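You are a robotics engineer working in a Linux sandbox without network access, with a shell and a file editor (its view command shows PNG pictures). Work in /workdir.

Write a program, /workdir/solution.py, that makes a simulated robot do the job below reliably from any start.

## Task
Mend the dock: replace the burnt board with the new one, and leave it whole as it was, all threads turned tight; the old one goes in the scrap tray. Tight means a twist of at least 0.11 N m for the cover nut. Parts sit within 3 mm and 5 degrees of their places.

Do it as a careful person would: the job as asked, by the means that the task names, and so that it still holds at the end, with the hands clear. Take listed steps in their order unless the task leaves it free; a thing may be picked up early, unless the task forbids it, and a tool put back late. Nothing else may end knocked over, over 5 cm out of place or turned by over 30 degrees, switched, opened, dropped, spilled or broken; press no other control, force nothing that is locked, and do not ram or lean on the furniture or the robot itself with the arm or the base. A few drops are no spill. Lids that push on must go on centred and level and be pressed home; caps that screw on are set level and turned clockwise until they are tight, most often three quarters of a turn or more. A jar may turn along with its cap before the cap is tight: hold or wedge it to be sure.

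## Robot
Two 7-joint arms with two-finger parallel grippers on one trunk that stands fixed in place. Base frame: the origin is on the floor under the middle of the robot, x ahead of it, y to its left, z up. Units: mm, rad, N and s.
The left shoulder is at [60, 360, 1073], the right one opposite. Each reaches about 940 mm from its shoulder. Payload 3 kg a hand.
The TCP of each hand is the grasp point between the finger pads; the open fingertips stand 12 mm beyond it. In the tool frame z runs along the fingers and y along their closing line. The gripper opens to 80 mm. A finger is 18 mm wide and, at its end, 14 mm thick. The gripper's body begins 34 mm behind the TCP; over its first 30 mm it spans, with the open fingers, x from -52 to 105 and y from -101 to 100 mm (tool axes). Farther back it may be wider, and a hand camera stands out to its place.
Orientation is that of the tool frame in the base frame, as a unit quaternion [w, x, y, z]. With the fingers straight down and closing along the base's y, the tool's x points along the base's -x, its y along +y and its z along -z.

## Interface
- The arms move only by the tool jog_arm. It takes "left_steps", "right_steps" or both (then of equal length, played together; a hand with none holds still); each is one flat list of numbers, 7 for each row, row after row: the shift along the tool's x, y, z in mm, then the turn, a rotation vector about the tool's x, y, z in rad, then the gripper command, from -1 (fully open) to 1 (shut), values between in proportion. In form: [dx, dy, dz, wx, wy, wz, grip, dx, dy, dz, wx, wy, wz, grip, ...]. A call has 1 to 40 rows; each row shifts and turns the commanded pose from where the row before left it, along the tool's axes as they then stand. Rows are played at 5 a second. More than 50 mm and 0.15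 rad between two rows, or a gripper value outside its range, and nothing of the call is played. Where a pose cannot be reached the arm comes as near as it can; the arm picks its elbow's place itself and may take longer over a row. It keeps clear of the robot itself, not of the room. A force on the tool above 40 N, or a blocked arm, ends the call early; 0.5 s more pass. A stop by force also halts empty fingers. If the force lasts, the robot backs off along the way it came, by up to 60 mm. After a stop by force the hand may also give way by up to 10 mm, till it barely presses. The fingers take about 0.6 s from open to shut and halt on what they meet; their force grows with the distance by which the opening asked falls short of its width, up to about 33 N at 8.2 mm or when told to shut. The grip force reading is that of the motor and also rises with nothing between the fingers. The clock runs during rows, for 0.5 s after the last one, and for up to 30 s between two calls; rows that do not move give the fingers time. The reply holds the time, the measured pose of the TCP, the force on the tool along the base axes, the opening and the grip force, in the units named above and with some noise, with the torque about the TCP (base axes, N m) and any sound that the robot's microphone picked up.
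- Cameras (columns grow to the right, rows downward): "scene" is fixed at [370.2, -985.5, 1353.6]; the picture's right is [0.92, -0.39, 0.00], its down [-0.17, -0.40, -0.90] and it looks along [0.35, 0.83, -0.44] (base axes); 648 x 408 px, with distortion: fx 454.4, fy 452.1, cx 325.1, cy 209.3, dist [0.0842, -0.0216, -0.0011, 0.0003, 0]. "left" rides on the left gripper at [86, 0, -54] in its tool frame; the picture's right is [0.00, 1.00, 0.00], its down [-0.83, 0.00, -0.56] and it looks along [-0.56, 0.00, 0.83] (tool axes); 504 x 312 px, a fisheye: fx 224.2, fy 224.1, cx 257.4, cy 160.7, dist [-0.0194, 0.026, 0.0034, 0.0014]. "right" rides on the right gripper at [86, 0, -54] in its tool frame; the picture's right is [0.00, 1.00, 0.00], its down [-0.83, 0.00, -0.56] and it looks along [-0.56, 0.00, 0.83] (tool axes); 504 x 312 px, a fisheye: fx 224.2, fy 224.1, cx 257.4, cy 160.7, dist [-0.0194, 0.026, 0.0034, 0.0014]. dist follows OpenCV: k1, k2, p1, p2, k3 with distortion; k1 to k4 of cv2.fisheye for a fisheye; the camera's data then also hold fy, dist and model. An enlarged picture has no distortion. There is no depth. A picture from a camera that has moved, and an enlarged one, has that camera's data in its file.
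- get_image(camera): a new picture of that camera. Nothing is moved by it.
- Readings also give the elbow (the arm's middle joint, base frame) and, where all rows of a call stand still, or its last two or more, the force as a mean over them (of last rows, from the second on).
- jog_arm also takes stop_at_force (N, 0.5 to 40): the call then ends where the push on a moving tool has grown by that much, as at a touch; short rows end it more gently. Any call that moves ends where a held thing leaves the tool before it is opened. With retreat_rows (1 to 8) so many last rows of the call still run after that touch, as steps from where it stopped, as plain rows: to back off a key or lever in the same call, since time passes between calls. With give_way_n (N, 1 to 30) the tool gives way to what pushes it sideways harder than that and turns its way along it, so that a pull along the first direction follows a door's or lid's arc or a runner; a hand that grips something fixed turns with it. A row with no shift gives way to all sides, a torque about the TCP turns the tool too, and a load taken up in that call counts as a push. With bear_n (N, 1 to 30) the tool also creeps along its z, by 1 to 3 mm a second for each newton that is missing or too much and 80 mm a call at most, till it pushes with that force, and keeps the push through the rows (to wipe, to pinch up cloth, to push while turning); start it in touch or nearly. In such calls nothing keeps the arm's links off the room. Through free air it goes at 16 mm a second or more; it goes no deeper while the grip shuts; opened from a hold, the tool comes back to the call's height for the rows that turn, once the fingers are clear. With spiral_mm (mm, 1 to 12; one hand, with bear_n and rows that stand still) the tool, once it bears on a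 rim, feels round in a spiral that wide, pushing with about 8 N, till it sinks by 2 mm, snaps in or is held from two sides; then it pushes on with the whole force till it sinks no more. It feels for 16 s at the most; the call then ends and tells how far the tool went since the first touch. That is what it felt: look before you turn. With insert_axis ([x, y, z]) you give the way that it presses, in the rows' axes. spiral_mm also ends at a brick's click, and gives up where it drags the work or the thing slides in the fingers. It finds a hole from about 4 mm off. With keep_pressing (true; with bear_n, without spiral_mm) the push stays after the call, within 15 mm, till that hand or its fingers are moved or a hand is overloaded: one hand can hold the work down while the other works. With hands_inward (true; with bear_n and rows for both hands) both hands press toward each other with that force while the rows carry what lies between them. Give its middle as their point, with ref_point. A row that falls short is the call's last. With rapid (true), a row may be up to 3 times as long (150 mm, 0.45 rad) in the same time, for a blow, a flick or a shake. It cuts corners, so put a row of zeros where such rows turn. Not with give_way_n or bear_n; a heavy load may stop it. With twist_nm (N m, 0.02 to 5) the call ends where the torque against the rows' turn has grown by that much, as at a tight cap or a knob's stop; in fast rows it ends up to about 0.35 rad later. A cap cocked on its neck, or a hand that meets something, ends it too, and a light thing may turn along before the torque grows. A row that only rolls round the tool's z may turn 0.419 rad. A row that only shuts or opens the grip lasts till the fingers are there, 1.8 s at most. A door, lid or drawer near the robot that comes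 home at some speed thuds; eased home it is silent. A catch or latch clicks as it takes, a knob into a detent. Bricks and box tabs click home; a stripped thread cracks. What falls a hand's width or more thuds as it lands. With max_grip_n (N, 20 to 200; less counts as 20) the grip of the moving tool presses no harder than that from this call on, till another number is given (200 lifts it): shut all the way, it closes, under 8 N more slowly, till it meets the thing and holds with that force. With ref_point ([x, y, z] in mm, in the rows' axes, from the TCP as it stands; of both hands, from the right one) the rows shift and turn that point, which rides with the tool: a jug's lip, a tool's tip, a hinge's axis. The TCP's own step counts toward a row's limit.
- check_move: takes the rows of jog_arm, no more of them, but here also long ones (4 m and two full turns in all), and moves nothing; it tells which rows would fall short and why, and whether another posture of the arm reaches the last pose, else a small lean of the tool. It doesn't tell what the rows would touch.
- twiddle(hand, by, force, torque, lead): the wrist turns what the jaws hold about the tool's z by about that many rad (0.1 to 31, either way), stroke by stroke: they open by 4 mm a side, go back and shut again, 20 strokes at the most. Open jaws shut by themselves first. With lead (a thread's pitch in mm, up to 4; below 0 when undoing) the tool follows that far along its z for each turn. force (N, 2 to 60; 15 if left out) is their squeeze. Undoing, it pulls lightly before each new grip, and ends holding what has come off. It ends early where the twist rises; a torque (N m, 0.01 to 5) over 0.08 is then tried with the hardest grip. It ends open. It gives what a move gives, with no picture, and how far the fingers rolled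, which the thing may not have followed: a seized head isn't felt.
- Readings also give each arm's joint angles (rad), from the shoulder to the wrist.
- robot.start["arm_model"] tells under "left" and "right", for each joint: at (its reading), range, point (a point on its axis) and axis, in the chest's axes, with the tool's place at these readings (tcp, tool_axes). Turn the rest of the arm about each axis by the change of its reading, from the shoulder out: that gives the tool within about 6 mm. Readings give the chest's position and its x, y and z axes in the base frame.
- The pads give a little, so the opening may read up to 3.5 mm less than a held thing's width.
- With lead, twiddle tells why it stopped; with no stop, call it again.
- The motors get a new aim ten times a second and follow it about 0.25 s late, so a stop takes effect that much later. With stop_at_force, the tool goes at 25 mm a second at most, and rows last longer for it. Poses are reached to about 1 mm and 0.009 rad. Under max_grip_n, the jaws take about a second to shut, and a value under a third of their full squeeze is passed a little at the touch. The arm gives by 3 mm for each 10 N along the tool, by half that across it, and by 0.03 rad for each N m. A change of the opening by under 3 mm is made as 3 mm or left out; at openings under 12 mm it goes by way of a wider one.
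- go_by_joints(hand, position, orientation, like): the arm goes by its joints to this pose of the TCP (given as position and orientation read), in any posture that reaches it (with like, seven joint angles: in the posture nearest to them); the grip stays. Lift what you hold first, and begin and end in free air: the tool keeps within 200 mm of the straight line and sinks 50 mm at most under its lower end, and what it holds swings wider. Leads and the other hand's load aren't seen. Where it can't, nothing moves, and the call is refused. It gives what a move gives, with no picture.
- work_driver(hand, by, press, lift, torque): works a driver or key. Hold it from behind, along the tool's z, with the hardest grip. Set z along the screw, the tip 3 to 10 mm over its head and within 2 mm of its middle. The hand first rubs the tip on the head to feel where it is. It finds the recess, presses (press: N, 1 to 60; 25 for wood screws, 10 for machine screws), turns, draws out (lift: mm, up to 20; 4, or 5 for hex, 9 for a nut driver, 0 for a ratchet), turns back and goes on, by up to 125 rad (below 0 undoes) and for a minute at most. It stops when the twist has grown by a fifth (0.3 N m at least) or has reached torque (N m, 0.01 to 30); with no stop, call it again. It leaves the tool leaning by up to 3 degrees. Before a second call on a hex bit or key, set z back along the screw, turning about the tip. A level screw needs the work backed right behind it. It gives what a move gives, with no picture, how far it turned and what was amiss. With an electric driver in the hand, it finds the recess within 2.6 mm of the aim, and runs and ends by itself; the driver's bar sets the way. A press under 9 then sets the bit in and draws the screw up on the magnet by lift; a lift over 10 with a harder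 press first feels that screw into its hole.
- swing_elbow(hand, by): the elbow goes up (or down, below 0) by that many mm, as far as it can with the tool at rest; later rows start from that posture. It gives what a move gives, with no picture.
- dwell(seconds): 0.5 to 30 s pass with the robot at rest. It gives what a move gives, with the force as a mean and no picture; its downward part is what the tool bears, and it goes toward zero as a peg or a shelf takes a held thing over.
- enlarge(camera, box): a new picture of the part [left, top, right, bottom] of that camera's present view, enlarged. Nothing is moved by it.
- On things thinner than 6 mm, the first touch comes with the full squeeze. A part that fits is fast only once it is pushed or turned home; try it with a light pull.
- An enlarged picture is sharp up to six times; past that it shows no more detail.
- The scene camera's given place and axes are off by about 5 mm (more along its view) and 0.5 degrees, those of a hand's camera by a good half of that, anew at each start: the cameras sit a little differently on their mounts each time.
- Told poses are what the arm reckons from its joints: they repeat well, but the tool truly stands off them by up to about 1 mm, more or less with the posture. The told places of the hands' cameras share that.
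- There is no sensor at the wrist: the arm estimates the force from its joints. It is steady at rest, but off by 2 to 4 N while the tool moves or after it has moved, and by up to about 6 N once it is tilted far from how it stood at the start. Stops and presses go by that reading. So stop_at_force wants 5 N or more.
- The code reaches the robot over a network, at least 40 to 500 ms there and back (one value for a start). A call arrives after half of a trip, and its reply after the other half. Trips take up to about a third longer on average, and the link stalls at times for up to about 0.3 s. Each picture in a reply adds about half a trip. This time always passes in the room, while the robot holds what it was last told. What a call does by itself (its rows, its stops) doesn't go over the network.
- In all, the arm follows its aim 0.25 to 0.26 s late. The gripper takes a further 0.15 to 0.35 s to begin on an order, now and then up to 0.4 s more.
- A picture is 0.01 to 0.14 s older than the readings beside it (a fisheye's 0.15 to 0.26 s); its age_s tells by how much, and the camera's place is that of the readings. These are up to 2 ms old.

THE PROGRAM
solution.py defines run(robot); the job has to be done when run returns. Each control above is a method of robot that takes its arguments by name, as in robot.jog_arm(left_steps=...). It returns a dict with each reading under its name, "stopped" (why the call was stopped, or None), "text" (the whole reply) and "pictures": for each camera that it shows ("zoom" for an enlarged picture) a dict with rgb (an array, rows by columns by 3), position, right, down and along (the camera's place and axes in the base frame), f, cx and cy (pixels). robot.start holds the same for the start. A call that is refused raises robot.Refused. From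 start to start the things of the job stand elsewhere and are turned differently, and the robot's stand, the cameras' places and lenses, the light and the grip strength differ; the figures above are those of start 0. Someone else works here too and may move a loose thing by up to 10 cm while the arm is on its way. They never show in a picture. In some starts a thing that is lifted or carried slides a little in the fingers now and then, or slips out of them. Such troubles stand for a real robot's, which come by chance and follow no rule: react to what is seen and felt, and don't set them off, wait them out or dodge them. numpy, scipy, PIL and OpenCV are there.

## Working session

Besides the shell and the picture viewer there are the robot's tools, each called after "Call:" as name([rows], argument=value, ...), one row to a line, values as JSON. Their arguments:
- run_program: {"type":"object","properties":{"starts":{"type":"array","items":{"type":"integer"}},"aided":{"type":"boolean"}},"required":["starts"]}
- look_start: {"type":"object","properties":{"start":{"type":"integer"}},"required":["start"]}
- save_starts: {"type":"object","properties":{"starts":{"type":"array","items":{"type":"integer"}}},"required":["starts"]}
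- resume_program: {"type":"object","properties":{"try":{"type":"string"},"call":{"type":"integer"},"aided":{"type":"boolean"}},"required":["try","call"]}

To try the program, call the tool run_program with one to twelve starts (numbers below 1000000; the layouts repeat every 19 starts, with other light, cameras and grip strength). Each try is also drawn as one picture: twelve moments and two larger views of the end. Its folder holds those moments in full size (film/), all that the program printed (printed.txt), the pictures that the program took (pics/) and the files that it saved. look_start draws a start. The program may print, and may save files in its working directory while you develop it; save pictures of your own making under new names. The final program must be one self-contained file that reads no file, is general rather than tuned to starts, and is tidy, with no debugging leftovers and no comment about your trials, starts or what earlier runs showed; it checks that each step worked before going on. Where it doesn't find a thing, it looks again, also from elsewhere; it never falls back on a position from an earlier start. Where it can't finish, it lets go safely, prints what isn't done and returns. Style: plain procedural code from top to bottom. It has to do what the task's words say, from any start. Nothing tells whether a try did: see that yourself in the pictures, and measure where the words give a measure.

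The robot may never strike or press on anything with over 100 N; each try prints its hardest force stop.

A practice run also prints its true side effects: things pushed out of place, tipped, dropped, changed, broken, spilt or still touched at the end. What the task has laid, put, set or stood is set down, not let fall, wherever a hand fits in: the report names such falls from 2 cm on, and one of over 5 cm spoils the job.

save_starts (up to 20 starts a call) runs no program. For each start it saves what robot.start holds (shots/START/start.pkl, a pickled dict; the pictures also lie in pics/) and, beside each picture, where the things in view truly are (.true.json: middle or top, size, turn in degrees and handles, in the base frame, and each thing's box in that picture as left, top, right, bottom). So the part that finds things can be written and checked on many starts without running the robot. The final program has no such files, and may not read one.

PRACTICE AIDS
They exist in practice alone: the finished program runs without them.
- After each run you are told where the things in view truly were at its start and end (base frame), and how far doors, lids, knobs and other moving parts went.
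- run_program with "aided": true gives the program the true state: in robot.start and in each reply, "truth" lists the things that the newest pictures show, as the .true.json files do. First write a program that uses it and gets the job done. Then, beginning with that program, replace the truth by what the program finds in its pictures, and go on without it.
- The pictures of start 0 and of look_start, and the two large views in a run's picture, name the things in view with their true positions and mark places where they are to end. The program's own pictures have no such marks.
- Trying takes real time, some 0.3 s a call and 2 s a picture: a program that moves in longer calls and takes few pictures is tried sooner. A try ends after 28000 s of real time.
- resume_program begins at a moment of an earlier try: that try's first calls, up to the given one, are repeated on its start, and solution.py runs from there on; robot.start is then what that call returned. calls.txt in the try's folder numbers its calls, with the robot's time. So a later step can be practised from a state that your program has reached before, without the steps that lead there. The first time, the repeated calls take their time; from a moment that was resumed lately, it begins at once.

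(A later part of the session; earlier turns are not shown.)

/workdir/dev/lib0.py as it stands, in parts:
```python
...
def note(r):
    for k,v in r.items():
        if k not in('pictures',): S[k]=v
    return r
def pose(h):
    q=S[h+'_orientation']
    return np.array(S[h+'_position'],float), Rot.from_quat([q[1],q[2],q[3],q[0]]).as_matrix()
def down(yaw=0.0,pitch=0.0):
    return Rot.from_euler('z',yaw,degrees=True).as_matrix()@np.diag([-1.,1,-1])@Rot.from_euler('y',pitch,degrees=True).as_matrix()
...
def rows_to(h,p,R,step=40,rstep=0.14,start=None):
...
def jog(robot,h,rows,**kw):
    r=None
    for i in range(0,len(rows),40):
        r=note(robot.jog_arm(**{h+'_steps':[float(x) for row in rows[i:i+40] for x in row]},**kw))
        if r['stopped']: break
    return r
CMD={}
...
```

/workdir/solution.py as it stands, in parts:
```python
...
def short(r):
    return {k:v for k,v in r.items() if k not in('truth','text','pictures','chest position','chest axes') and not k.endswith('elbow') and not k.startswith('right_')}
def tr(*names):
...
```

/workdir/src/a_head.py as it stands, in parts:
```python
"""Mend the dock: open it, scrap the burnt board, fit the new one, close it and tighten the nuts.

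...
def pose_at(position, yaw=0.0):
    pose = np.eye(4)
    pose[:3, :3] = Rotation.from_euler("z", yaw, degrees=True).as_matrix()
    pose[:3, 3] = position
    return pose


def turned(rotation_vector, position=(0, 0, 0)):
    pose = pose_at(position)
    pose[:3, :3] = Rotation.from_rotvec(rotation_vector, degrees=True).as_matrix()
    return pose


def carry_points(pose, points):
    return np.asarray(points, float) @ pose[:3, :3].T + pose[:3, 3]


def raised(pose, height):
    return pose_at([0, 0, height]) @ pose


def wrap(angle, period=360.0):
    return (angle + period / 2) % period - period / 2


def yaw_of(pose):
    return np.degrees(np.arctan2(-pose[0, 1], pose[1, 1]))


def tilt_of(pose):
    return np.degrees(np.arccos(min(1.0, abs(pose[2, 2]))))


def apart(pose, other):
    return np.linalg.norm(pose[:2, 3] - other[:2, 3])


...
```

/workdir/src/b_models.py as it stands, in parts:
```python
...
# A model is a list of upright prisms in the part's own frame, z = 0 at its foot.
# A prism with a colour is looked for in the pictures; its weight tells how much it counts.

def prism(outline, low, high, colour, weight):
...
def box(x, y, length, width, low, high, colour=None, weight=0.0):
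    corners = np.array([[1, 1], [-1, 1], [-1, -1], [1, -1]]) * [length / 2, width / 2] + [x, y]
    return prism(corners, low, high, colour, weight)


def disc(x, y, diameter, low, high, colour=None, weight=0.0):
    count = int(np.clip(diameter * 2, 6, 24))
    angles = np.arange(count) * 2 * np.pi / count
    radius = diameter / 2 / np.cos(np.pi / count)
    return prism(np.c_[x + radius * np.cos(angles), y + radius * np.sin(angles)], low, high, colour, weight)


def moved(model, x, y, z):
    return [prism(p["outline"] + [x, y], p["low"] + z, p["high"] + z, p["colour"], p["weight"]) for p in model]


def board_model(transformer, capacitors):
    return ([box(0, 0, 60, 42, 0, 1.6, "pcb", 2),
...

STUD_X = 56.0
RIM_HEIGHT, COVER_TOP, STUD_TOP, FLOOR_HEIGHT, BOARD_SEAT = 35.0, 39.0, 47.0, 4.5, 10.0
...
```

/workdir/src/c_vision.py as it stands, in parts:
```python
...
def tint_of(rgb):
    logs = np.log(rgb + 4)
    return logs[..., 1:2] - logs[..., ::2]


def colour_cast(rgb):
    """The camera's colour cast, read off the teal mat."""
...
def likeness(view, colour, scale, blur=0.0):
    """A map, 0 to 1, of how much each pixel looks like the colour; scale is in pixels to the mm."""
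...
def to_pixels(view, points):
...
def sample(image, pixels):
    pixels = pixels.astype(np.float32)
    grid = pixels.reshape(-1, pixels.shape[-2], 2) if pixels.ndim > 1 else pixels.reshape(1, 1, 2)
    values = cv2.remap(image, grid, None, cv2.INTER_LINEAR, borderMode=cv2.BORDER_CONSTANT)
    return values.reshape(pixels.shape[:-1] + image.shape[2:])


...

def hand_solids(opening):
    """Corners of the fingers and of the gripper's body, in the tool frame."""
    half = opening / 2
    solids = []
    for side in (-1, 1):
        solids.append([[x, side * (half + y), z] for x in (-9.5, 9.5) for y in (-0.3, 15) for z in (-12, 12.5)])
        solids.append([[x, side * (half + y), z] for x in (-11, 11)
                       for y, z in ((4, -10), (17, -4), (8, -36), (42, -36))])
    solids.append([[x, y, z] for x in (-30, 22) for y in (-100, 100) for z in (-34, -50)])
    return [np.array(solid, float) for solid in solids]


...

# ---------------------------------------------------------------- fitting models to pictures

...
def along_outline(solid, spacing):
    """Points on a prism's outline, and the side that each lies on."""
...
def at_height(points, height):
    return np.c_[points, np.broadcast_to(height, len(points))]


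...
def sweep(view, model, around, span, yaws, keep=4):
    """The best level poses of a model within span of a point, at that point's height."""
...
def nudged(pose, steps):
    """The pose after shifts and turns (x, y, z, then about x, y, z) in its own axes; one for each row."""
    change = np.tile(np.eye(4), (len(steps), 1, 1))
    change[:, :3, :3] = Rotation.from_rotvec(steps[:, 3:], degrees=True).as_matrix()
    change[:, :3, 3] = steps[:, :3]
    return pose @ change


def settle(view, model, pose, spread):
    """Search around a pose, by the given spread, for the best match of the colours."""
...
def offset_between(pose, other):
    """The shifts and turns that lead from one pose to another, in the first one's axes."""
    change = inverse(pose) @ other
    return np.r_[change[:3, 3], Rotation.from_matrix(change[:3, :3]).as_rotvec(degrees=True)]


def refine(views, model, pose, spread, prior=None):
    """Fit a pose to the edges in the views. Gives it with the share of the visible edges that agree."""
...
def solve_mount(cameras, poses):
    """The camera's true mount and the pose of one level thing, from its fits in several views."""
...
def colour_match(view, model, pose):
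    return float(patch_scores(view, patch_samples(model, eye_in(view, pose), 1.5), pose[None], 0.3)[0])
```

View /tmp/m/a.png

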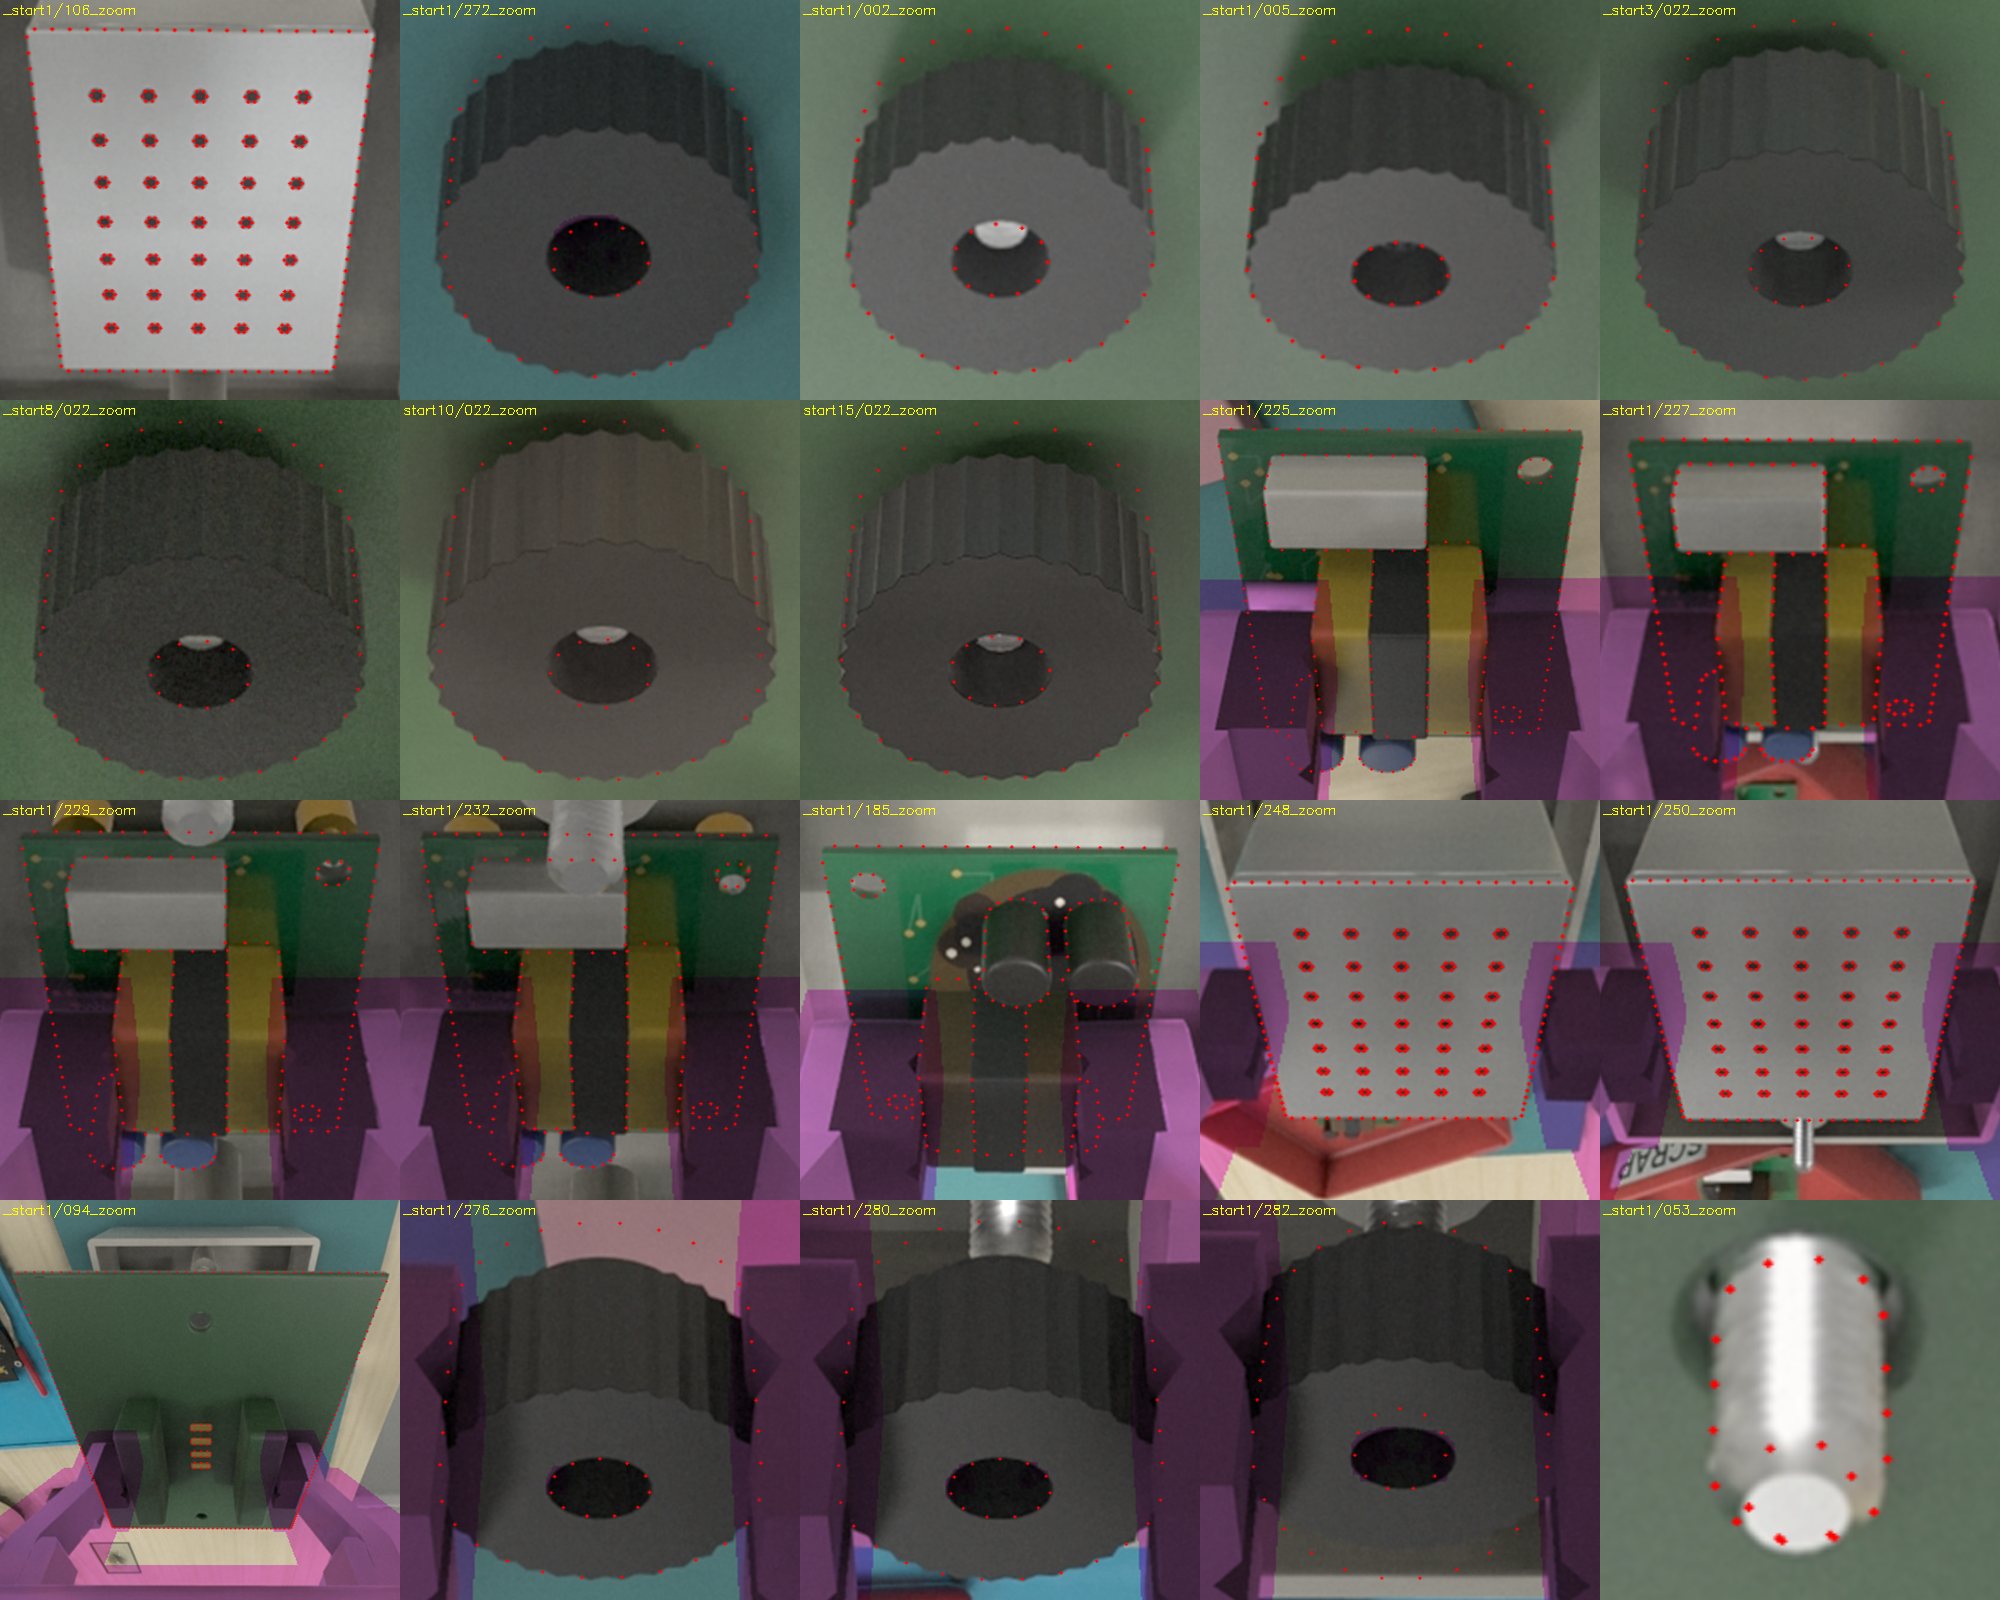

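```bash
cd /workdir; cat > dev/e11.py <<'E'
def run(robot):
    note(robot.start)
    h='left'
    rng=np.random.default_rng(1)
    np.set_printoptions(precision=2,suppress=True)
    def mv(p,R,step=40,n0=1,**kw):
        rows=rows_to(h,p,R,step,start=CMD.get(h))+[[0]*6+[-1]]*n0
        jog(robot,h,rows,**kw);CMD[h]=(np.array(p,float),R)
    def err(p,R):
        p1,R1=pose(h);return np.r_[p1-p,np.degrees(Rot.from_matrix(R1@R.T).as_rotvec())]
    for k in range(8):
        p=np.array([rng.uniform(560,800),rng.uniform(250,400),1000.]);R=down(rng.uniform(-120,-60))
        mv(p,R);o=[err(p,R)]
        p=p-[0,0,25];mv(p,R);o.append(err(p,R));off=np.zeros(3)
        for j in range(4):
            e=err(p,R)
            if k%2: off[:2]-=e[:2]
            p=p-[0,0,2];mv(p+off,R,**({'stop_at_force':10} if k>3 else {}));o.append(err(p,R))
        print(k,'corr' if k%2 else 'open',*[x[:3] for x in o]);print('       rot',*[x[3:] for x in o[::2]])
E
cat dev/lib0.py dev/e11.py > solution.py
```

```text
(no output)
```

Call:
run_program(starts=[1,5], aided=true)

```text
start 1: the program ran to its end; ended at 52 s after 48 calls; force stops 0; side effects: none; picture: runs/013_start1/film.png
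truly, at the start (base frame, mm): dock housing middle [653.0, 141.0, 881.0], turned -95.0 degrees; new board middle [640.0, 360.0, 866.0], turned -21.0 degrees; dock cover middle [653.0, 141.0, 904.0], turned -95.0 degrees; cover nut middle [658.0, 197.0, 902.0], turned -95.0 degrees; cover nut middle [648.0, 85.0, 902.0], turned -95.0 degrees; scrap tray top [611.0, -26.0, 862.0], turned -152.0 degrees; foam pad middle [633.0, 287.0, 862.0], turned -90.0 degrees; scrap tray middle [611.0, -26.0, 870.0], turned -152.0 degrees; dock leaflet middle [629.0, -429.0, 983.0], turned -89.0 degrees; repair mat middle [634.0, 127.0, 854.0], turned -90.0 degrees; front panel middle [880.0, 17.0, 856.0], turned -86.0 degrees; needle file middle [781.0, 109.0, 855.0], turned -90.0 degrees
truly, at the end (base frame, mm): dock housing middle [653.0, 141.0, 881.0], turned -95.0 degrees; new board middle [640.0, 360.0, 866.0], turned -21.0 degrees; dock cover middle [653.0, 141.0, 904.0], turned -95.0 degrees; cover nut middle [658.0, 197.0, 902.0], turned -95.0 degrees; cover nut middle [648.0, 85.0, 902.0], turned -95.0 degrees; scrap tray top [611.0, -26.0, 862.0], turned -152.0 degrees; foam pad middle [633.0, 287.0, 862.0], turned -90.0 degrees; printed spacer block middle [820.0, 350.0, 857.0], turned -85.0 degrees; repair mat middle [634.0, 127.0, 854.0], turned -90.0 degrees; needle file middle [781.0, 109.0, 855.0], turned -90.0 degrees; cover glass middle [820.0, 510.0, 851.0], turned -94.0 degrees; keyboard circuit board middle [846.0, 123.0, 857.0], turned -88.0 degrees; scrap tray middle [611.0, -26.0, 870.0], turned -152.0 degrees; steel parts dish middle [950.0, 350.0, 871.0], turned -90.0 degrees; sanding block middle [940.0, 490.0, 865.0], turned -86.0 degrees;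 sealed parts bag middle [941.0, 129.0, 859.0], turned -92.0 degrees
0 open [-0.34 -0.17 -0.7 ] [-0.24 -0.07 -0.6 ] [-0.24 -0.27 -1.1 ] [-0.24  0.13 -0.1 ] [-0.04  0.03 -0.3 ] [-0.14  0.03 -0.8 ]
       rot [ 0.16 -0.03  0.  ] [ 0.16 -0.03  0.16] [ 0.16 -0.03  0.16]
1 corr [-0.48 -0.37 -1.  ] [-0.18 -0.07 -0.9 ] [-0.08 -0.27 -0.9 ] [-0.18 -0.07 -0.8 ] [ 0.62  0.63 -0.8 ] [ 0.12 -0.17 -0.8 ]
       rot [ 0.08  0.08 -0.02] [ 0.08  0.08 -0.02] [ 0.08  0.08 -0.02]
2 open [-0.65 -0.18 -0.9 ] [-0.25 -0.28 -1.2 ] [-0.25 -0.18 -0.8 ] [-0.25 -0.08 -1.1 ] [-0.15  0.12 -0.9 ] [-0.25 -0.08 -1.  ]
       rot [ 0.08 -0.08  0.02] [ 0.16  0.   -0.06] [ 0.16  0.   -0.06]
3 corr [-0.81  0.07 -1.1 ] [-0.31 -0.23 -0.6 ] [-0.11  0.37 -0.8 ] [ 0.39  0.47 -0.8 ] [-0.41 -0.73 -0.6 ] [ 0.29 -0.23 -0.8 ]
       rot [0.   0.   0.14] [0.08 0.08 0.14] [0.08 0.08 0.14]
4 open [-0.44 -0.06 -1.  ] [-0.54 -0.46 -0.5 ] [-0.34 -0.46 -0.8 ] [-0.24 -0.36 -1.  ] [-0.54 -0.46 -1.1 ] [-0.34 -0.26 -1.1 ]
       rot [0.11 0.23 0.2 ] [0.09 0.07 0.36] [0.09 0.07 0.36]
5 corr [ 0.16 -0.51 -1.3 ] [ 0.26 -0.11 -0.7 ] [ 0.16 -0.01 -0.8 ] [-0.34 -0.91 -0.7 ] [-0.54  0.49 -0.9 ] [ 0.26 -0.21 -0.7 ]
       rot [ 0.08  0.08 -0.1 ] [ 0.01  0.16 -0.1 ] [ 0.01  0.16 -0.1 ]
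6 open [-0.63 -0.35 -0.8 ] [-0.13 -0.55 -1.  ] [-0.23 -0.75 -1.  ] [-0.33 -0.65 -1.3 ] [-0.23 -0.55 -0.4 ] [-0.13 -0.75 -1.  ]
       rot [-0.09  0.07  0.25] [0.05 0.25 0.18] [0.05 0.25 0.18]
7 corr [-0.5   0.12 -0.7 ] [-0.7  -0.48 -0.8 ] [ 0.1   0.12 -0.8 ] [ 0.2   0.32 -1.  ] [ 0.1   0.32 -1.1 ] [ 0.1  -0.88 -0.8 ]
       rot [-0.04  0.16  0.23] [0.02 0.26 0.23] [0.02 0.26 0.23]

start 5: the program ran to its end; ended at 54 s after 48 calls; force stops 0; side effects: none; picture: runs/013_start5/film.png
truly, at the start (base frame, mm): dock housing middle [612.0, 59.0, 881.0], turned -96.0 degrees; new board middle [630.0, 251.0, 872.0], turned -40.0 degrees; dock cover middle [612.0, 59.0, 904.0], turned -96.0 degrees; cover nut middle [618.0, 115.0, 902.0], turned -96.0 degrees; cover nut middle [607.0, 4.0, 902.0], turned -96.0 degrees; scrap tray top [594.0, -91.0, 862.0], turned 90.0 degrees; foam pad middle [616.0, 201.0, 862.0], turned -91.0 degrees; scrap tray middle [594.0, -91.0, 870.0], turned 90.0 degrees; printed spacer block middle [820.0, 250.0, 857.0], turned -85.0 degrees; cover glass middle [820.0, 410.0, 851.0], turned -94.0 degrees; repair mat middle [614.0, 41.0, 854.0], turned -91.0 degrees; dock leaflet middle [616.0, -490.0, 983.0], turned -91.0 degrees; needle file middle [781.0, 9.0, 855.0], turned -90.0 degrees; steel parts dish middle [950.0, 250.0, 871.0], turned -90.0 degrees; sanding block middle [940.0, 390.0, 865.0], turned -86.0 degrees; keyboard circuit board middle [846.0, 23.0, 857.0], turned -88.0 degrees
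truly, at the end (base frame, mm): dock housing middle [612.0, 59.0, 881.0], turned -96.0 degrees; new board middle [630.0, 251.0, 872.0], turned -40.0 degrees; dock cover middle [612.0, 59.0, 904.0], turned -96.0 degrees; cover nut middle [618.0, 115.0, 902.0], turned -96.0 degrees; cover nut middle [607.0, 4.0, 902.0], turned -96.0 degrees; scrap tray top [594.0, -91.0, 862.0], turned 90.0 degrees; foam pad middle [616.0, 201.0, 862.0], turned -91.0 degrees; printed spacer block middle [820.0, 250.0, 857.0], turned -85.0 degrees; cover glass middle [820.0, 410.0, 851.0], turned -94.0 degrees; scrap tray middle [594.0, -91.0, 870.0], turned 90.0 degrees; repair mat middle [614.0, 41.0, 854.0], turned -91.0 degrees; audio board middle [810.0, 570.0, 853.0], turned -96.0 degrees; sanding block middle [940.0, 390.0, 865.0], turned -86.0 degrees; steel parts dish middle [950.0, 250.0, 871.0], turned -90.0 degrees; needle file middle [781.0, 9.0, 855.0], turned -90.0 degrees; dock leaflet middle [616.0, -490.0, 983.0], turned -91.0 degrees
truly, parts that move: alcohol spray trigger turns from 0 (shut) to 20 (open) degrees: -0 at the start, -0 to -0 on the way, -0 at the end
0 open [-0.24  0.23 -0.6 ] [-0.14 -0.17  0.1 ] [-0.44 -0.17  0.3 ] [-0.54 -0.17  0.2 ] [-0.44 -0.07 -0.4 ] [-0.34 -0.07  0.  ]
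       rot [-0.09 -0.06  0.  ] [-0.09 -0.06  0.16] [-0.09 -0.06  0.16]
1 corr [-0.18 -0.07 -1.1 ] [-0.28 -0.37 -0.9 ] [ 0.62  0.83 -0.8 ] [-0.58 -0.47 -0.5 ] [0.02 0.43 0.  ] [ 0.02  0.43 -0.3 ]
       rot [0.09 0.24 0.14] [ 0.17  0.16 -0.02] [ 0.17  0.16 -0.02]
2 open [-0.15  0.52 -0.1 ] [-0.15  0.42 -0.3 ] [ 0.05  0.32 -0.4 ] [-0.15  0.22 -0.3 ] [-0.05  0.42 -0.4 ] [-0.35  0.42 -0.3 ]
       rot [-0.08 -0.08 -0.06] [-0.08 -0.08 -0.22] [-0.08 -0.08 -0.22]
3 corr [-0.51 -0.03 -0.7 ] [-0.41 -0.33 -0.2 ] [-0.21  0.57  0.  ] [ 0.89 -0.23 -0.3 ] [-0.61 -0.13 -0.2 ] [-0.01  0.37 -0.1 ]
       rot [ 0.25 -0.24 -0.02] [ 0.17 -0.16 -0.02] [ 0.17 -0.16 -0.02]
4 open [-0.04  0.04 -0.2 ] [-0.74  0.24 -0.3 ] [-0.94  0.04 -0.3 ] [-0.84  0.14 -0.2 ] [-0.74  0.34 -0.3 ] [-0.84  0.24 -0.2 ]
       rot [-0.16  0.02  0.04] [-0.09 -0.07  0.2 ] [-0.09 -0.07  0.2 ]
5 corr [-0.04  0.19 -0.4 ] [-0.44 -0.11  0.  ] [-0.04  0.69 -0.3 ] [ 0.46 -0.71 -0.3 ] [-0.54 -0.21 -0.1 ] [ 0.46  0.69 -0.1 ]
       rot [ 0.01  0.16 -0.02] [ 0.01  0.16 -0.02] [ 0.01  0.16 -0.02]
6 open [ 0.07  0.05 -0.3 ] [-0.63  0.45 -0.4 ] [ 0.17 -0.45 -0.3 ] [-0.43  0.05 -0.2 ] [-0.43  0.05  0.  ] [-0.43 -0.05  0.  ]
       rot [ 0.09 -0.07  0.09] [ 0.16  0.02 -0.07] [ 0.16  0.02 -0.07]
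7 corr [-0.1   0.02 -0.1 ] [-0.3   0.42 -0.3 ] [ 0.4  -0.58 -0.3 ] [-0.5   0.22 -0.4 ] [-0.5   0.22 -0.4 ] [ 0.3  -0.38 -0.4 ]
       rot [0.   0.   0.23] [0.16 0.04 0.23] [0.16 0.04 0.23]
```

```bash
cd /workdir; python3 - <<'E'
s=open('src/b_models.py').read()
i=s.index('STUD_X = ')
s=s[:i]+'''STUD_X, HOLE_PITCH, THREAD_PITCH, MAT_THICKNESS = 56.0, 7.92, 0.8, 8.0
RIM_HEIGHT, COVER_TOP, STUD_TOP = 35.0, 39.0, 47.0

NUT = [disc(0, 0, 18, 2.5, 11, "black", 1), disc(0, 0, 5.6, 11, 11, "dark", 0.1), disc(0, 0, 13, 0, 2.5)]
STUD = [disc(0, 0, 5, -2, 7.2, "no cover", 1), disc(0, 0, 3.1, 7.2, 8), box(0, 0, 30, 30, -4, 0)]
COVER = ([box(0, 0, 140, 100, 0, 4, "cover", 3)]
         + [box(0, y, 55, 12, 4, 22) for y in (-20.5, 20.5)]
         + [box(x, 0, 3.2, 8.2, 4, 4.5, "gold", 0.25) for x in (-12, -4, 4, 12)])
SHIELD = ([box(0, 0, 69.2, 51.4, 0, 26.9), box(0, 0, 69.2, 51.4, 27, 27, "grey", 1)]
          + [disc(HOLE_PITCH * i, HOLE_PITCH * j, 1.9, 27.05, 27.05, "dark", 0.04)
             for i in range(-3, 4) for j in range(-2, 3)])
WALLS = [(0, 48.5, 134, 3), (0, -48.5, 134, 3), (68.5, 0, 3, 94), (-68.5, 0, 3, 94)]
HOUSING = ([box(*wall, 0, RIM_HEIGHT - 0.1) for wall in WALLS]
           + [box(*wall, RIM_HEIGHT, RIM_HEIGHT, "light", 0.5) for wall in WALLS]
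           + [disc(x, 0, 12, 0, RIM_HEIGHT) for x in (-STUD_X, STUD_X)]
           + [disc(x, 0, 5, RIM_HEIGHT, STUD_TOP) for x in (-STUD_X, STUD_X)])
TRAY_WALLS = [box(*wall, 0, 24) for wall in ((0, 47.5, 115, 5), (0, -47.5, 115, 5), (55, 0, 5, 100), (-55, 0, 5, 100))]
TRAY_FLOOR = (52.0, 45.0, 4.0)

# model: what is fitted; rough: what is searched for from afar; solid: what the hand keeps clear of;
# period: the turn after which it looks the same; slant: how far from level it is looked for;
# grip: the grasp point; width, opening: of the jaws, holding and open; entry: its way down into its seat.
BOARD = dict(period=360, slant=5.0, grip=[-3, 0, 17.5], width=19.5, opening=31, entry=7.0)
NUT_KIND = dict(model=NUT, period=0, slant=0.1, grip=[0, 0, 13.5], width=16.6, opening=30, entry=3.0)
THINGS = {
    "housing": dict(model=HOUSING, rough=[box(0, 0, 140, 100, 0, RIM_HEIGHT, "grey", 1)], period=180, slant=0.2),
    "tray": dict(model=[box(0, 0, 114, 99, 0, 23.5, "red", 1)], solid=TRAY_WALLS, period=180, slant=0.2),
    "cover": dict(model=COVER, period=180, slant=2.0, grip=[0, 0, 19], width=52.7, opening=70, entry=12.0),
    "shield": dict(model=SHIELD, rough=SHIELD[:2], period=180, slant=2.0, grip=[0, 0, 28], width=51.3, opening=58,
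                   entry=6.5),
    "burnt board": dict(BOARD, model=board_model("brown", "black")),
    "new board": dict(BOARD, model=board_model("yellow", "blue")),
    "left nut": NUT_KIND,
    "right nut": NUT_KIND,
}
'''
s=s.replace('''def moved(model, x, y, z):
    return [prism(p["outline"] + [x, y], p["low"] + z, p["high"] + z, p["colour"], p["weight"]) for p in model]


''','''def corners_of(model):
    return np.array([[*point, z] for solid in model for point in solid["outline"] for z in (solid["low"], solid["high"])])


''')
open('src/b_models.py','w').write(s)

s=open('src/c_vision.py').read()
i=s.index('def hand_solids');j=s.index('# ---------------------------------------------------------------- fitting')
s=s[:i]+'''def hide(view, corners):
    """Mark what a convex solid with these corners hides."""
    between = np.linspace(0, 1, 5)[:, None, None, None]
    pixels = to_pixels(view, (corners[:, None] * between + corners[None] * (1 - between)).reshape(-1, 3))
    hull = cv2.convexHull(np.clip(pixels, -2e4, 2e4).astype(np.int32))
    seen = view["seen"].copy()
    cv2.fillConvexPoly(seen, hull, 0)
    cv2.polylines(seen, [hull], True, 0, 5)
    return dict(view, seen=seen)


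def told_pose(picture):
    pose = pose_at(picture["position"])
    pose[:3, :3] = Rotation.from_matrix(np.c_[picture["right"], picture["down"], picture["along"]]).as_matrix()
    return pose


def lens_of(picture):
    return dict(focus=np.array([picture["f"], picture.get("fy", picture["f"])]),
                centre=np.array([picture["cx"], picture["cy"]]),
                fisheye=list(picture["dist"]) if picture.get("model") == "fisheye" else None)


def make_view(picture, hand, opening, mount, cast):
    """A picture with its camera, its colour channels and a mask of what the hand does not hide."""
    smooth = cv2.GaussianBlur(np.asarray(picture["rgb"], np.float32), (0, 0), 0.8)
    tint = tint_of(smooth) - np.float32(cast)
    view = dict(lens_of(picture), told=told_pose(picture), mount=mount, maps={}, root=np.sqrt(smooth + 4),
                channels=(tint[..., 0], tint[..., 1], smooth.max(axis=2)), seen=np.zeros(smooth.shape[:2], np.float32))
    view["seen"][2:-2, 2:-2] = 1
    if view["fisheye"] is not None:
        rows, columns = np.indices(view["seen"].shape)
        view["seen"] *= np.hypot(columns - view["centre"][0], rows - view["centre"][1]) < 1.08 * view["focus"][0]
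    solids = [[[x, y, z] for x in (-22, 30) for y in (-100, 100) for z in (34, 50)]]
    for side in (-1, 1):
        solids.append([[x, side * (opening / 2 + y), z] for x in (-9.5, 9.5) for y in (0, 15) for z in (-12.5, 12)])
        solids.append([[x, side * (opening / 2 + y), z] for x in (-11, 11)
                       for y, z in ((4, 10), (17, 4), (8, 36), (42, 36))])
    for solid in solids:
        view = hide(view, carry_points(hand, solid))
    return view


'''+s[j:]
s+='''

def fit_from(view, model, guess, spread, prior=None, prior_spread=None):
    """Colours first, then edges. Gives the pose and a score: about 0.8 for the real thing, under 0.4 for others."""
    start = settle(view, model, guess, spread)
    prior = guess if prior is None else prior
    prior_spread = 2.0 * np.array(spread) if prior_spread is None else prior_spread
    best = None
    for _ in range(3):
        starts = [start]
        if model is SHIELD:
            starts += [start @ pose_at([HOLE_PITCH * i, HOLE_PITCH * j, 0]) for i, j in ((1, 0), (-1, 0), (0, 1), (0, -1))]
        matches = [colour_match(view, model, pose) for pose in starts]
        if best is not None and np.argmax(matches) == 0:
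            break
        start, agreement = refine([view], model, starts[np.argmax(matches)], prior_spread, prior)
        best = start, np.sqrt(agreement * max(0.0, colour_match(view, model, start)))
    return best
'''
open('src/c_vision.py','w').write(s)
E
cat > src/d_robot.py <<'E'


# ---------------------------------------------------------------- the arms
# A hand's pose is its tool frame turned upright: z points up the fingers and the camera looks along x.

FLIP = np.diag([-1.0, 1.0, -1.0, 1.0])
SIDES = {"left": 1, "right": -1}
FINGERTIP, BODY_HEIGHT = 12.0, 34.0
BODY = (-105.0, 52.0, 101.0)
WRIST_HEIGHT, WRIST_OFFSET, ARM_LENGTH, ROLL_RANGE = 207.0, 88.0, 719.0, 164.0
TOUCH_FORCE = 9.0

state = {}      # the robot, its last readings and the hand at work
hands = {}      # by hand: commanded pose, grip, load and camera
places = {}     # by thing: its last known pose
seats = {}      # by part: its place in the housing's frame


class Setback(Exception):
    """A step went wrong in a way that another attempt may mend."""


class Stuck(Exception):
    """The job cannot be finished."""


def call(control, **arguments):
    reply = getattr(state["robot"], control)(**arguments)
    state["readings"].update(reply)
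    return reply


def hand_pose(hand):
    pose = pose_at(state["readings"][hand + "_position"])
    pose[:3, :3] = Rotation.from_quat(np.roll(state["readings"][hand + "_orientation"], -1)).as_matrix()
    return pose @ FLIP


def jaw_width(hand):
    return state["readings"][hand + "_width"]


def reach_left(hand, pose):
    """How many mm more the arm could stretch at this pose."""
    wrist = carry_points(pose, [0, 0, WRIST_HEIGHT]) - hands[hand]["shoulder"]
    return ARM_LENGTH - np.hypot(np.hypot(*wrist[:2]) - WRIST_OFFSET, wrist[2])


def middle_yaw(hand, pose):
    """The hand's yaw at the middle of the wrist's roll."""
    x, y, _ = pose[:3, 3] - hands[hand]["shoulder"]
    return np.degrees(np.arctan2(y, x)) - 45 * SIDES[hand]


def roll_left(hand, pose):
    return ROLL_RANGE - abs(wrap(yaw_of(pose) - middle_yaw(hand, pose)))


def toward_shoulder(hand, pose):
    way = (hands[hand]["shoulder"] - pose[:3, 3]) * [1, 1, 0]
    return way / np.linalg.norm(way)


def within_reach(hand, pose, spare=6.0):
    """The pose, drawn toward the shoulder as far as the arm's length asks."""
    for _ in range(300):
        if reach_left(hand, pose) >= spare:
            break
        pose = pose_at(2 * toward_shoulder(hand, pose)) @ pose
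    return pose


def poses_between(hand, start, goal, step):
    """A straight way that turns the wrist the way round that it can go."""
    yaws = [middle_yaw(hand, pose) + wrap(yaw_of(pose) - middle_yaw(hand, pose)) for pose in (start, goal)]
    leans = [Rotation.from_matrix(pose_at([0, 0, 0], -yaw)[:3, :3] @ pose[:3, :3]).as_rotvec(degrees=True)
             for yaw, pose in zip(yaws, (start, goal))]
    turn = abs(yaws[1] - yaws[0]) + np.linalg.norm(leans[1] - leans[0])
    count = int(np.ceil(max(np.linalg.norm(goal[:3, 3] - start[:3, 3]) / step, turn / 7.5, 1e-6)))
    return [pose_at(start[:3, 3] * (1 - t) + goal[:3, 3] * t, yaws[0] * (1 - t) + yaws[1] * t)
            @ turned(leans[0] * (1 - t) + leans[1] * t) for t in np.arange(1, count + 1) / count]


def go(hand, *goals, step=40.0, guarded=False):
    """Move through the goals. Gives whether the way was free; a lost load is a setback."""
    own, rows = hands[hand], []
    for goal in goals:
        for pose in poses_between(hand, own["aim"], goal, step):
            offset = offset_between(own["aim"] @ FLIP, pose @ FLIP)
            rows.append([*offset[:3], *np.radians(offset[3:]), own["grip"]])
            own["aim"] = pose
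    rows.append([0.0] * 6 + [own["grip"]])
    options = dict(stop_at_force=TOUCH_FORCE) if guarded else {}
    stopped = None
    while rows and not stopped:
        steps, rows = [float(value) for row in rows[:40] for value in row], rows[40:]
        stopped = call("jog_arm", **{hand + "_steps": steps}, **options)["stopped"]
    miss = offset_between(own["aim"], hand_pose(hand))
    arrived = not stopped and np.linalg.norm(miss[:3]) < 3 and np.linalg.norm(miss[3:]) < 2
    own["aim"] = nudged(own["aim"], miss[None] * (0.4 if arrived else 1.0))[0]
    if own["load"] and jaw_width(hand) < THINGS[own["load"]]["width"] - 4:
        lose_load(hand)
    return arrived


def lose_load(hand):
    name, hands[hand]["load"] = hands[hand]["load"], None
    pose = hand_pose(hand) @ hands[hand]["hold"]
    places[name] = pose_at([*pose[:2, 3], mat_height()], yaw_of(pose))
    raise Setback(f"the {name} slipped out of the fingers")


def set_jaws(hand, opening):
    grip = 1 - opening / 40
    if abs(grip - hands[hand]["grip"]) > 0.01:
        hands[hand]["grip"] = grip
        call("jog_arm", **{hand + "_steps": [0.0] * 6 + [grip]})


def lower(hand, goal, beyond=0.0, slow=5.0):
    """Feel the way down to the goal, and that much beyond. Gives the height over the goal at the end."""
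    for _ in range(2):
        start = hand_pose(hand)[2, 3] - goal[2, 3]
        if start < slow + 3 or go(hand, raised(goal, slow), step=4.0, guarded=True):
            go(hand, raised(goal, -beyond), step=1.5, guarded=True)
        height = hand_pose(hand)[2, 3] - goal[2, 3]
        if height < 1.5 or start - height < 1.0:
            break
    return height


def align(hand, goal, tolerance=0.3):
    """Go to the goal, and again until the hand stands that close to it sideways."""
    for _ in range(6):
        go(hand, goal, step=5.0, guarded=True)
        if apart(hand_pose(hand), goal) < tolerance:
            break


# ---------------------------------------------------------------- keeping clear

def mat_height():
    return places["housing"][2, 3]


def top_points(model):
    return np.concatenate([at_height(along_outline(solid, 4.0)[0], solid["high"]) for solid in model])


TOPS = {name: top_points(kind.get("solid", kind["model"])) for name, kind in THINGS.items()}


def known_tops(but=None):
    return np.concatenate([carry_points(pose, TOPS[name]) for name, pose in places.items() if name != but])


def headroom(pose, tops, opening, load=None, margin=3.0):
    """How far the hand's body, and its fingers with their load, are above the given points."""
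    x, y, z = carry_points(inverse(pose), tops).T
    body = (x > BODY[0] - margin) & (x < BODY[1] + margin) & (np.abs(y) < BODY[2] + margin)
    fingers = (np.abs(x) < 9 + margin) & (np.abs(y) < opening / 2 + 12 + margin)
    low = np.min(-FINGERTIP - z[fingers], initial=np.inf)
    if load is not None:
        least, most = load.min(axis=0) - margin, load.max(axis=0) + margin
        under = (x > least[0]) & (x < most[0]) & (y > least[1]) & (y < most[1])
        low = min(low, np.min(load[:, 2].min() - z[under], initial=np.inf))
    return np.min(BODY_HEIGHT - z[body], initial=np.inf), low


def can_work(hand, pose, tops):
    """Whether the arm reaches this pose with the hand's body clear of what is known."""
    return reach_left(hand, pose) >= 7 and roll_left(hand, pose) >= 8 and headroom(pose, tops, 0)[0] >= 3


def travel(hand, goal):
    """Rise, cross over and come to stand above the goal, no higher than the things on the way ask."""
    own = hands[hand]
    way = [own["aim"]] + poses_between(hand, own["aim"], goal, 20.0)
    if own["load"]:
        load = carry_points(own["hold"], corners_of(THINGS[own["load"]]["model"]))
        floor = mat_height() + 20 - load[:, 2].min()
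    else:
        load, floor = None, mat_height() + 45
    tops = known_tops(own["load"])
    heights = np.array([max(floor, pose[2, 3] + 12 - min(headroom(pose, tops, jaw_width(hand), load, 14.0)))
                        for pose in way])
    if not own["load"]:
        heights = np.maximum(heights, np.linspace(own["aim"][2, 3], goal[2, 3], len(way)))
        heights[:-1] = np.maximum(heights[:-1], mat_height() + (85 if apart(way[0], goal) > 25 else 0))
    heights[-1] = max(heights[-1], goal[2, 3])
    heights = [heights[max(0, k - 1):k + 2].max() for k in range(len(way))] + [heights[-1]]
    way = [within_reach(hand, raised(pose, height - pose[2, 3]), 3.0) for pose, height in zip(way + [goal], heights)]
    if not go(hand, *way, step=25.0 if own["load"] else 40.0) and not go(hand, way[-1], guarded=True):
        raise Setback(f"the {hand} hand did not get through")


def parking(hand):
    return pose_at(hands[hand]["shoulder"] + [390, 140 * SIDES[hand], 130])


def park(hand):
    """Up, back toward the trunk and out to the side."""
    rest, now = parking(hand), hands[hand]["aim"]
    up = raised(now, max(0.0, rest[2, 3] - 200 - now[2, 3]))
    go(hand, within_reach(hand, up, 3.0), pose_at([rest[0, 3], now[1, 3], rest[2, 3]]), rest)


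def use(hand):
    """Make this the hand at work, with the other out of its way and its camera calibrated."""
    if state["working"] != hand:
        park(state["working"])
        state["working"] = hand
        rest = parking(hand)
        go(hand, pose_at([rest[0, 3], places["housing"][1, 3], rest[2, 3]]))
    if not hands[hand]["calibrated"]:
        calibrate(hand)
E
cat > src/e_look.py <<'E'


# ---------------------------------------------------------------- finding things

SURE = 0.5          # the score from which a fit counts as the thing
BENCH_GUESS = 850.0


def look(hand, corners=None):
    """A picture from the hand's camera; enlarged around the corners, if given."""
    own = hands[hand]
    picture = None
    if corners is not None:
        lens = dict(own["lens"], told=hand_pose(hand) @ own["camera"], mount=own["mount"])
        pixels = to_pixels(lens, corners)
        least, most = np.clip(pixels.min(axis=0) - 12, 0, own["size"]), np.clip(pixels.max(axis=0) + 12, 0, own["size"])
        if (most - least).min() > 20:
            middle, half = (least + most) / 2, np.maximum((most - least) / 2, 42)
            window = np.r_[np.maximum(middle - half, 0), np.minimum(middle + half, own["size"])]
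            picture = call("enlarge", camera=hand, box=[int(value) for value in window])["pictures"]["zoom"]
    if picture is None:
        picture = call("get_image", camera=hand)["pictures"][hand]
    return make_view(picture, hand_pose(hand), jaw_width(hand), own["mount"], own["cast"])


def outline_at(name, pose):
    return carry_points(pose, corners_of(THINGS[name]["model"][:4]))


def without_load(hand, view):
    """The view with what the hand's load hides marked as unseen."""
    own = hands[hand]
    if own["load"]:
        for solid in THINGS[own["load"]]["model"][:4]:
            view = hide(view, carry_points(hand_pose(hand) @ own["hold"], corners_of([solid]) * 1.04))
    return view


def turns_of(name):
    period = THINGS[name]["period"]
    return np.arange(0, period, 5.0) if period else np.zeros(1)


def fit_thing(view, name, guess, height_spread=4.0):
    """Fit a thing near a guess. Of the turns that look alike, the one nearest to the last known is kept."""
    kind = THINGS[name]
    spread = [3, 3, height_spread, kind["slant"], kind["slant"], 3 if kind["period"] else 0.01]
    pose, score = fit_from(view, kind["model"], guess, spread, pose_at(guess[:3, 3], yaw_of(guess)))
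    if kind["period"] == 180 and abs(wrap(yaw_of(pose) - yaw_of(places.get(name, guess)))) > 90:
        pose = pose @ pose_at([0, 0, 0], 180)
    return pose, score


def candidates(views, name, around, span, heights):
    """Places where the colours suggest the thing, the likeliest first."""
    kind, found = THINGS[name], []
    rough = kind.get("rough", kind["model"])
    twins = [pose for other, pose in places.items() if other != name and THINGS[other] is kind]
    for view in views:
        for height in heights:
            for pose in sweep(view, rough, [*around[:2], height], span, turns_of(name)):
                if all(apart(pose, twin) > 12 for twin in twins):
                    found.append((colour_match(view, rough, pose), pose))
    poses = []
    for match, pose in sorted(found, key=lambda item: -item[0]):
        if match > 0.2 and all(np.abs(offset_between(pose, other)).max() > 12 for other in poses):
            poses.append(pose)
    return poses[:5]


def recognise(view, name, guess):
    """The thing's pose if this view shows it at or near the guess, else None."""
    height_spread = 4.0 if THINGS[name]["period"] else 1.0
    best = fit_thing(view, name, guess, height_spread)
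    if best[1] < SURE + 0.15:
        for pose in candidates([view], name, guess[:3, 3], 30, [guess[2, 3]])[:3]:
            best = max(best, fit_thing(view, name, pose, height_spread), key=lambda fit: fit[1])
    return best[0] if best[1] >= SURE else None


def overview(hand, point, yaw=0.0):
    """A wide picture of the bench around a point."""
    stand = pose_at([*point[:2], mat_height() + 190], yaw) @ pose_at([-70, 0, 0])
    stand[1, 3] = max(stand[1, 3], places["housing"][1, 3] - 60)
    if not hands[hand]["load"]:
        set_jaws(hand, 80)
    travel(hand, within_reach(hand, stand, 20.0))
    return without_load(hand, look(hand))


def search(hand, name, around):
    """Look for a thing from several places, farther afield each time, and note where it is."""
    dock = places["housing"][:3, 3]
    heights = [mat_height()] if name in ("housing", "tray") else mat_height() + np.array([-3, 12, 36])
    sideways = -90.0 * SIDES[hand]
    for point, yaw, span in ((around, 0, 140), (around, sideways, 140), (around + [90, 0, 0], 0, 200),
                             (dock, 0, 300), (dock + [0, 250, 0], 0, 300), (dock + [60, -100, 0], sideways, 300)):
        view = overview(hand, point, yaw)
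        best = None, SURE
        for guess in candidates([view], name, point, span, heights):
            close = without_load(hand, look(hand, outline_at(name, guess)))
            best = max(best, fit_thing(close, name, guess, 6.0), key=lambda fit: fit[1])
            if best[1] > SURE + 0.2:
                break
        if best[0] is not None:
            places[name] = best[0]
            return
    raise Stuck(f"the {name} was not found")


def stand_over(hand, name, yaw=None):
    """Bring the hand to where its camera sees the thing well."""
    kind, pose = THINGS[name], places[name]
    if yaw is None:
        turns = (0, 180) if kind["period"] else (yaw_of(hands[hand]["aim"]) - yaw_of(pose), -yaw_of(pose))
        yaw = max((yaw_of(pose) + turn for turn in turns),
                  key=lambda angle: min(40, roll_left(hand, pose_at(pose[:3, 3], angle))))
    height = TOPS[name][:, 2].max() + 42
    travel(hand, within_reach(hand, pose_at(pose[:3, 3] + [0, 0, height], yaw)))


def locate(hand, name, yaw=None):
    """Measure a thing from close by, searching for it if it is not where it was."""
    for _ in range(6):
        guess = places[name]
        stand_over(hand, name, yaw)
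        pose = recognise(look(hand, outline_at(name, guess)), name, guess)
        if pose is None:
            search(hand, name, guess[:3, 3])
            continue
        note_place(name, pose)
        if apart(pose, guess) < 4 and abs(wrap(yaw_of(pose) - yaw_of(guess))) < 5:
            return pose
    raise Stuck(f"the {name} could not be measured")


def note_place(name, pose):
    """Note a thing's pose; what is in the dock moves with the housing."""
    if name == "housing":
        for part in [part for part in seats if part in places and is_seated(part, 3.0)]:
            places[part] = pose @ inverse(places[name]) @ places[part]
    places[name] = pose


def is_seated(name, slack=1.0):
    offset = offset_between(places["housing"] @ seats[name], places[name])
    return (np.hypot(*offset[:2]) < 2.0 * slack and abs(offset[2]) < 2.0 * slack
            and np.hypot(*offset[3:5]) < 2.5 * slack and (abs(offset[5]) < 3 * slack or not THINGS[name]["period"]))


def locate_dock(hand):
    """Measure the dock: by its cover while that is on, else by its rim."""
    if not is_seated("cover", 3.0):
        return locate(hand, "housing")
    before = places["cover"]
    cover = locate(hand, "cover")
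    housing = cover @ inverse(before) @ places["housing"]
    places["cover"] = before
    note_place("housing", pose_at(housing[:3, 3], yaw_of(housing)))


def measure_round(hand, model, guess, height_spread):
    """The pose and score of an upright round thing, from two sides at right angles."""
    views, yaw = [], yaw_of(hands[hand]["aim"])
    middle = middle_yaw(hand, guess)
    yaw = middle + np.clip(wrap(yaw - middle), -140, 140)
    for angle in (yaw, yaw - 90 * np.sign(yaw - middle + 1e-6)):
        travel(hand, within_reach(hand, pose_at(guess[:3, 3] + [0, 0, 42], angle), 4.0))
        views.append(look(hand, carry_points(guess, corners_of(NUT))))
    spread = [4, 4, height_spread, 0.05, 0.05, 0.01]
    fits = [fit_from(view, model, guess, [2, 2, 0.3, 0.05, 0.05, 0.01])[0] for view in views]
    start = pose_at((fits[0][:3, 3] + fits[1][:3, 3]) / 2, yaw_of(guess))
    for _ in range(2):
        start, agreement = refine(views, model, start, spread, guess)
    return start, np.sqrt(agreement * max(0.0, min(colour_match(view, model, start) for view in views)))


def measure_hold(hand):
    """Measure how the load sits in the fingers, which fix all but its slide and its swing between them."""
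    own = hands[hand]
    name, pose = own["load"], hand_pose(hand)
    view = look(hand, outline_at(name, pose @ own["hold"]))
    if THINGS[name]["period"]:
        spreads = [2, 0.3, 2, 0.3, 2, 0.3], [6, 0.3, 6, 0.3, 12, 0.3]
        loose = [10, 0.6, 10, 0.5, 20, 0.5]
    else:
        spreads = [0.2, 0.2, 2, 0.05, 0.05, 0.01], [0.2, 0.2, 5, 0.05, 0.05, 0.01]
        loose = [0.05, 0.05, 6, 0.05, 0.05, 0.01]
    best = None, SURE - 0.1
    for spread in spreads:
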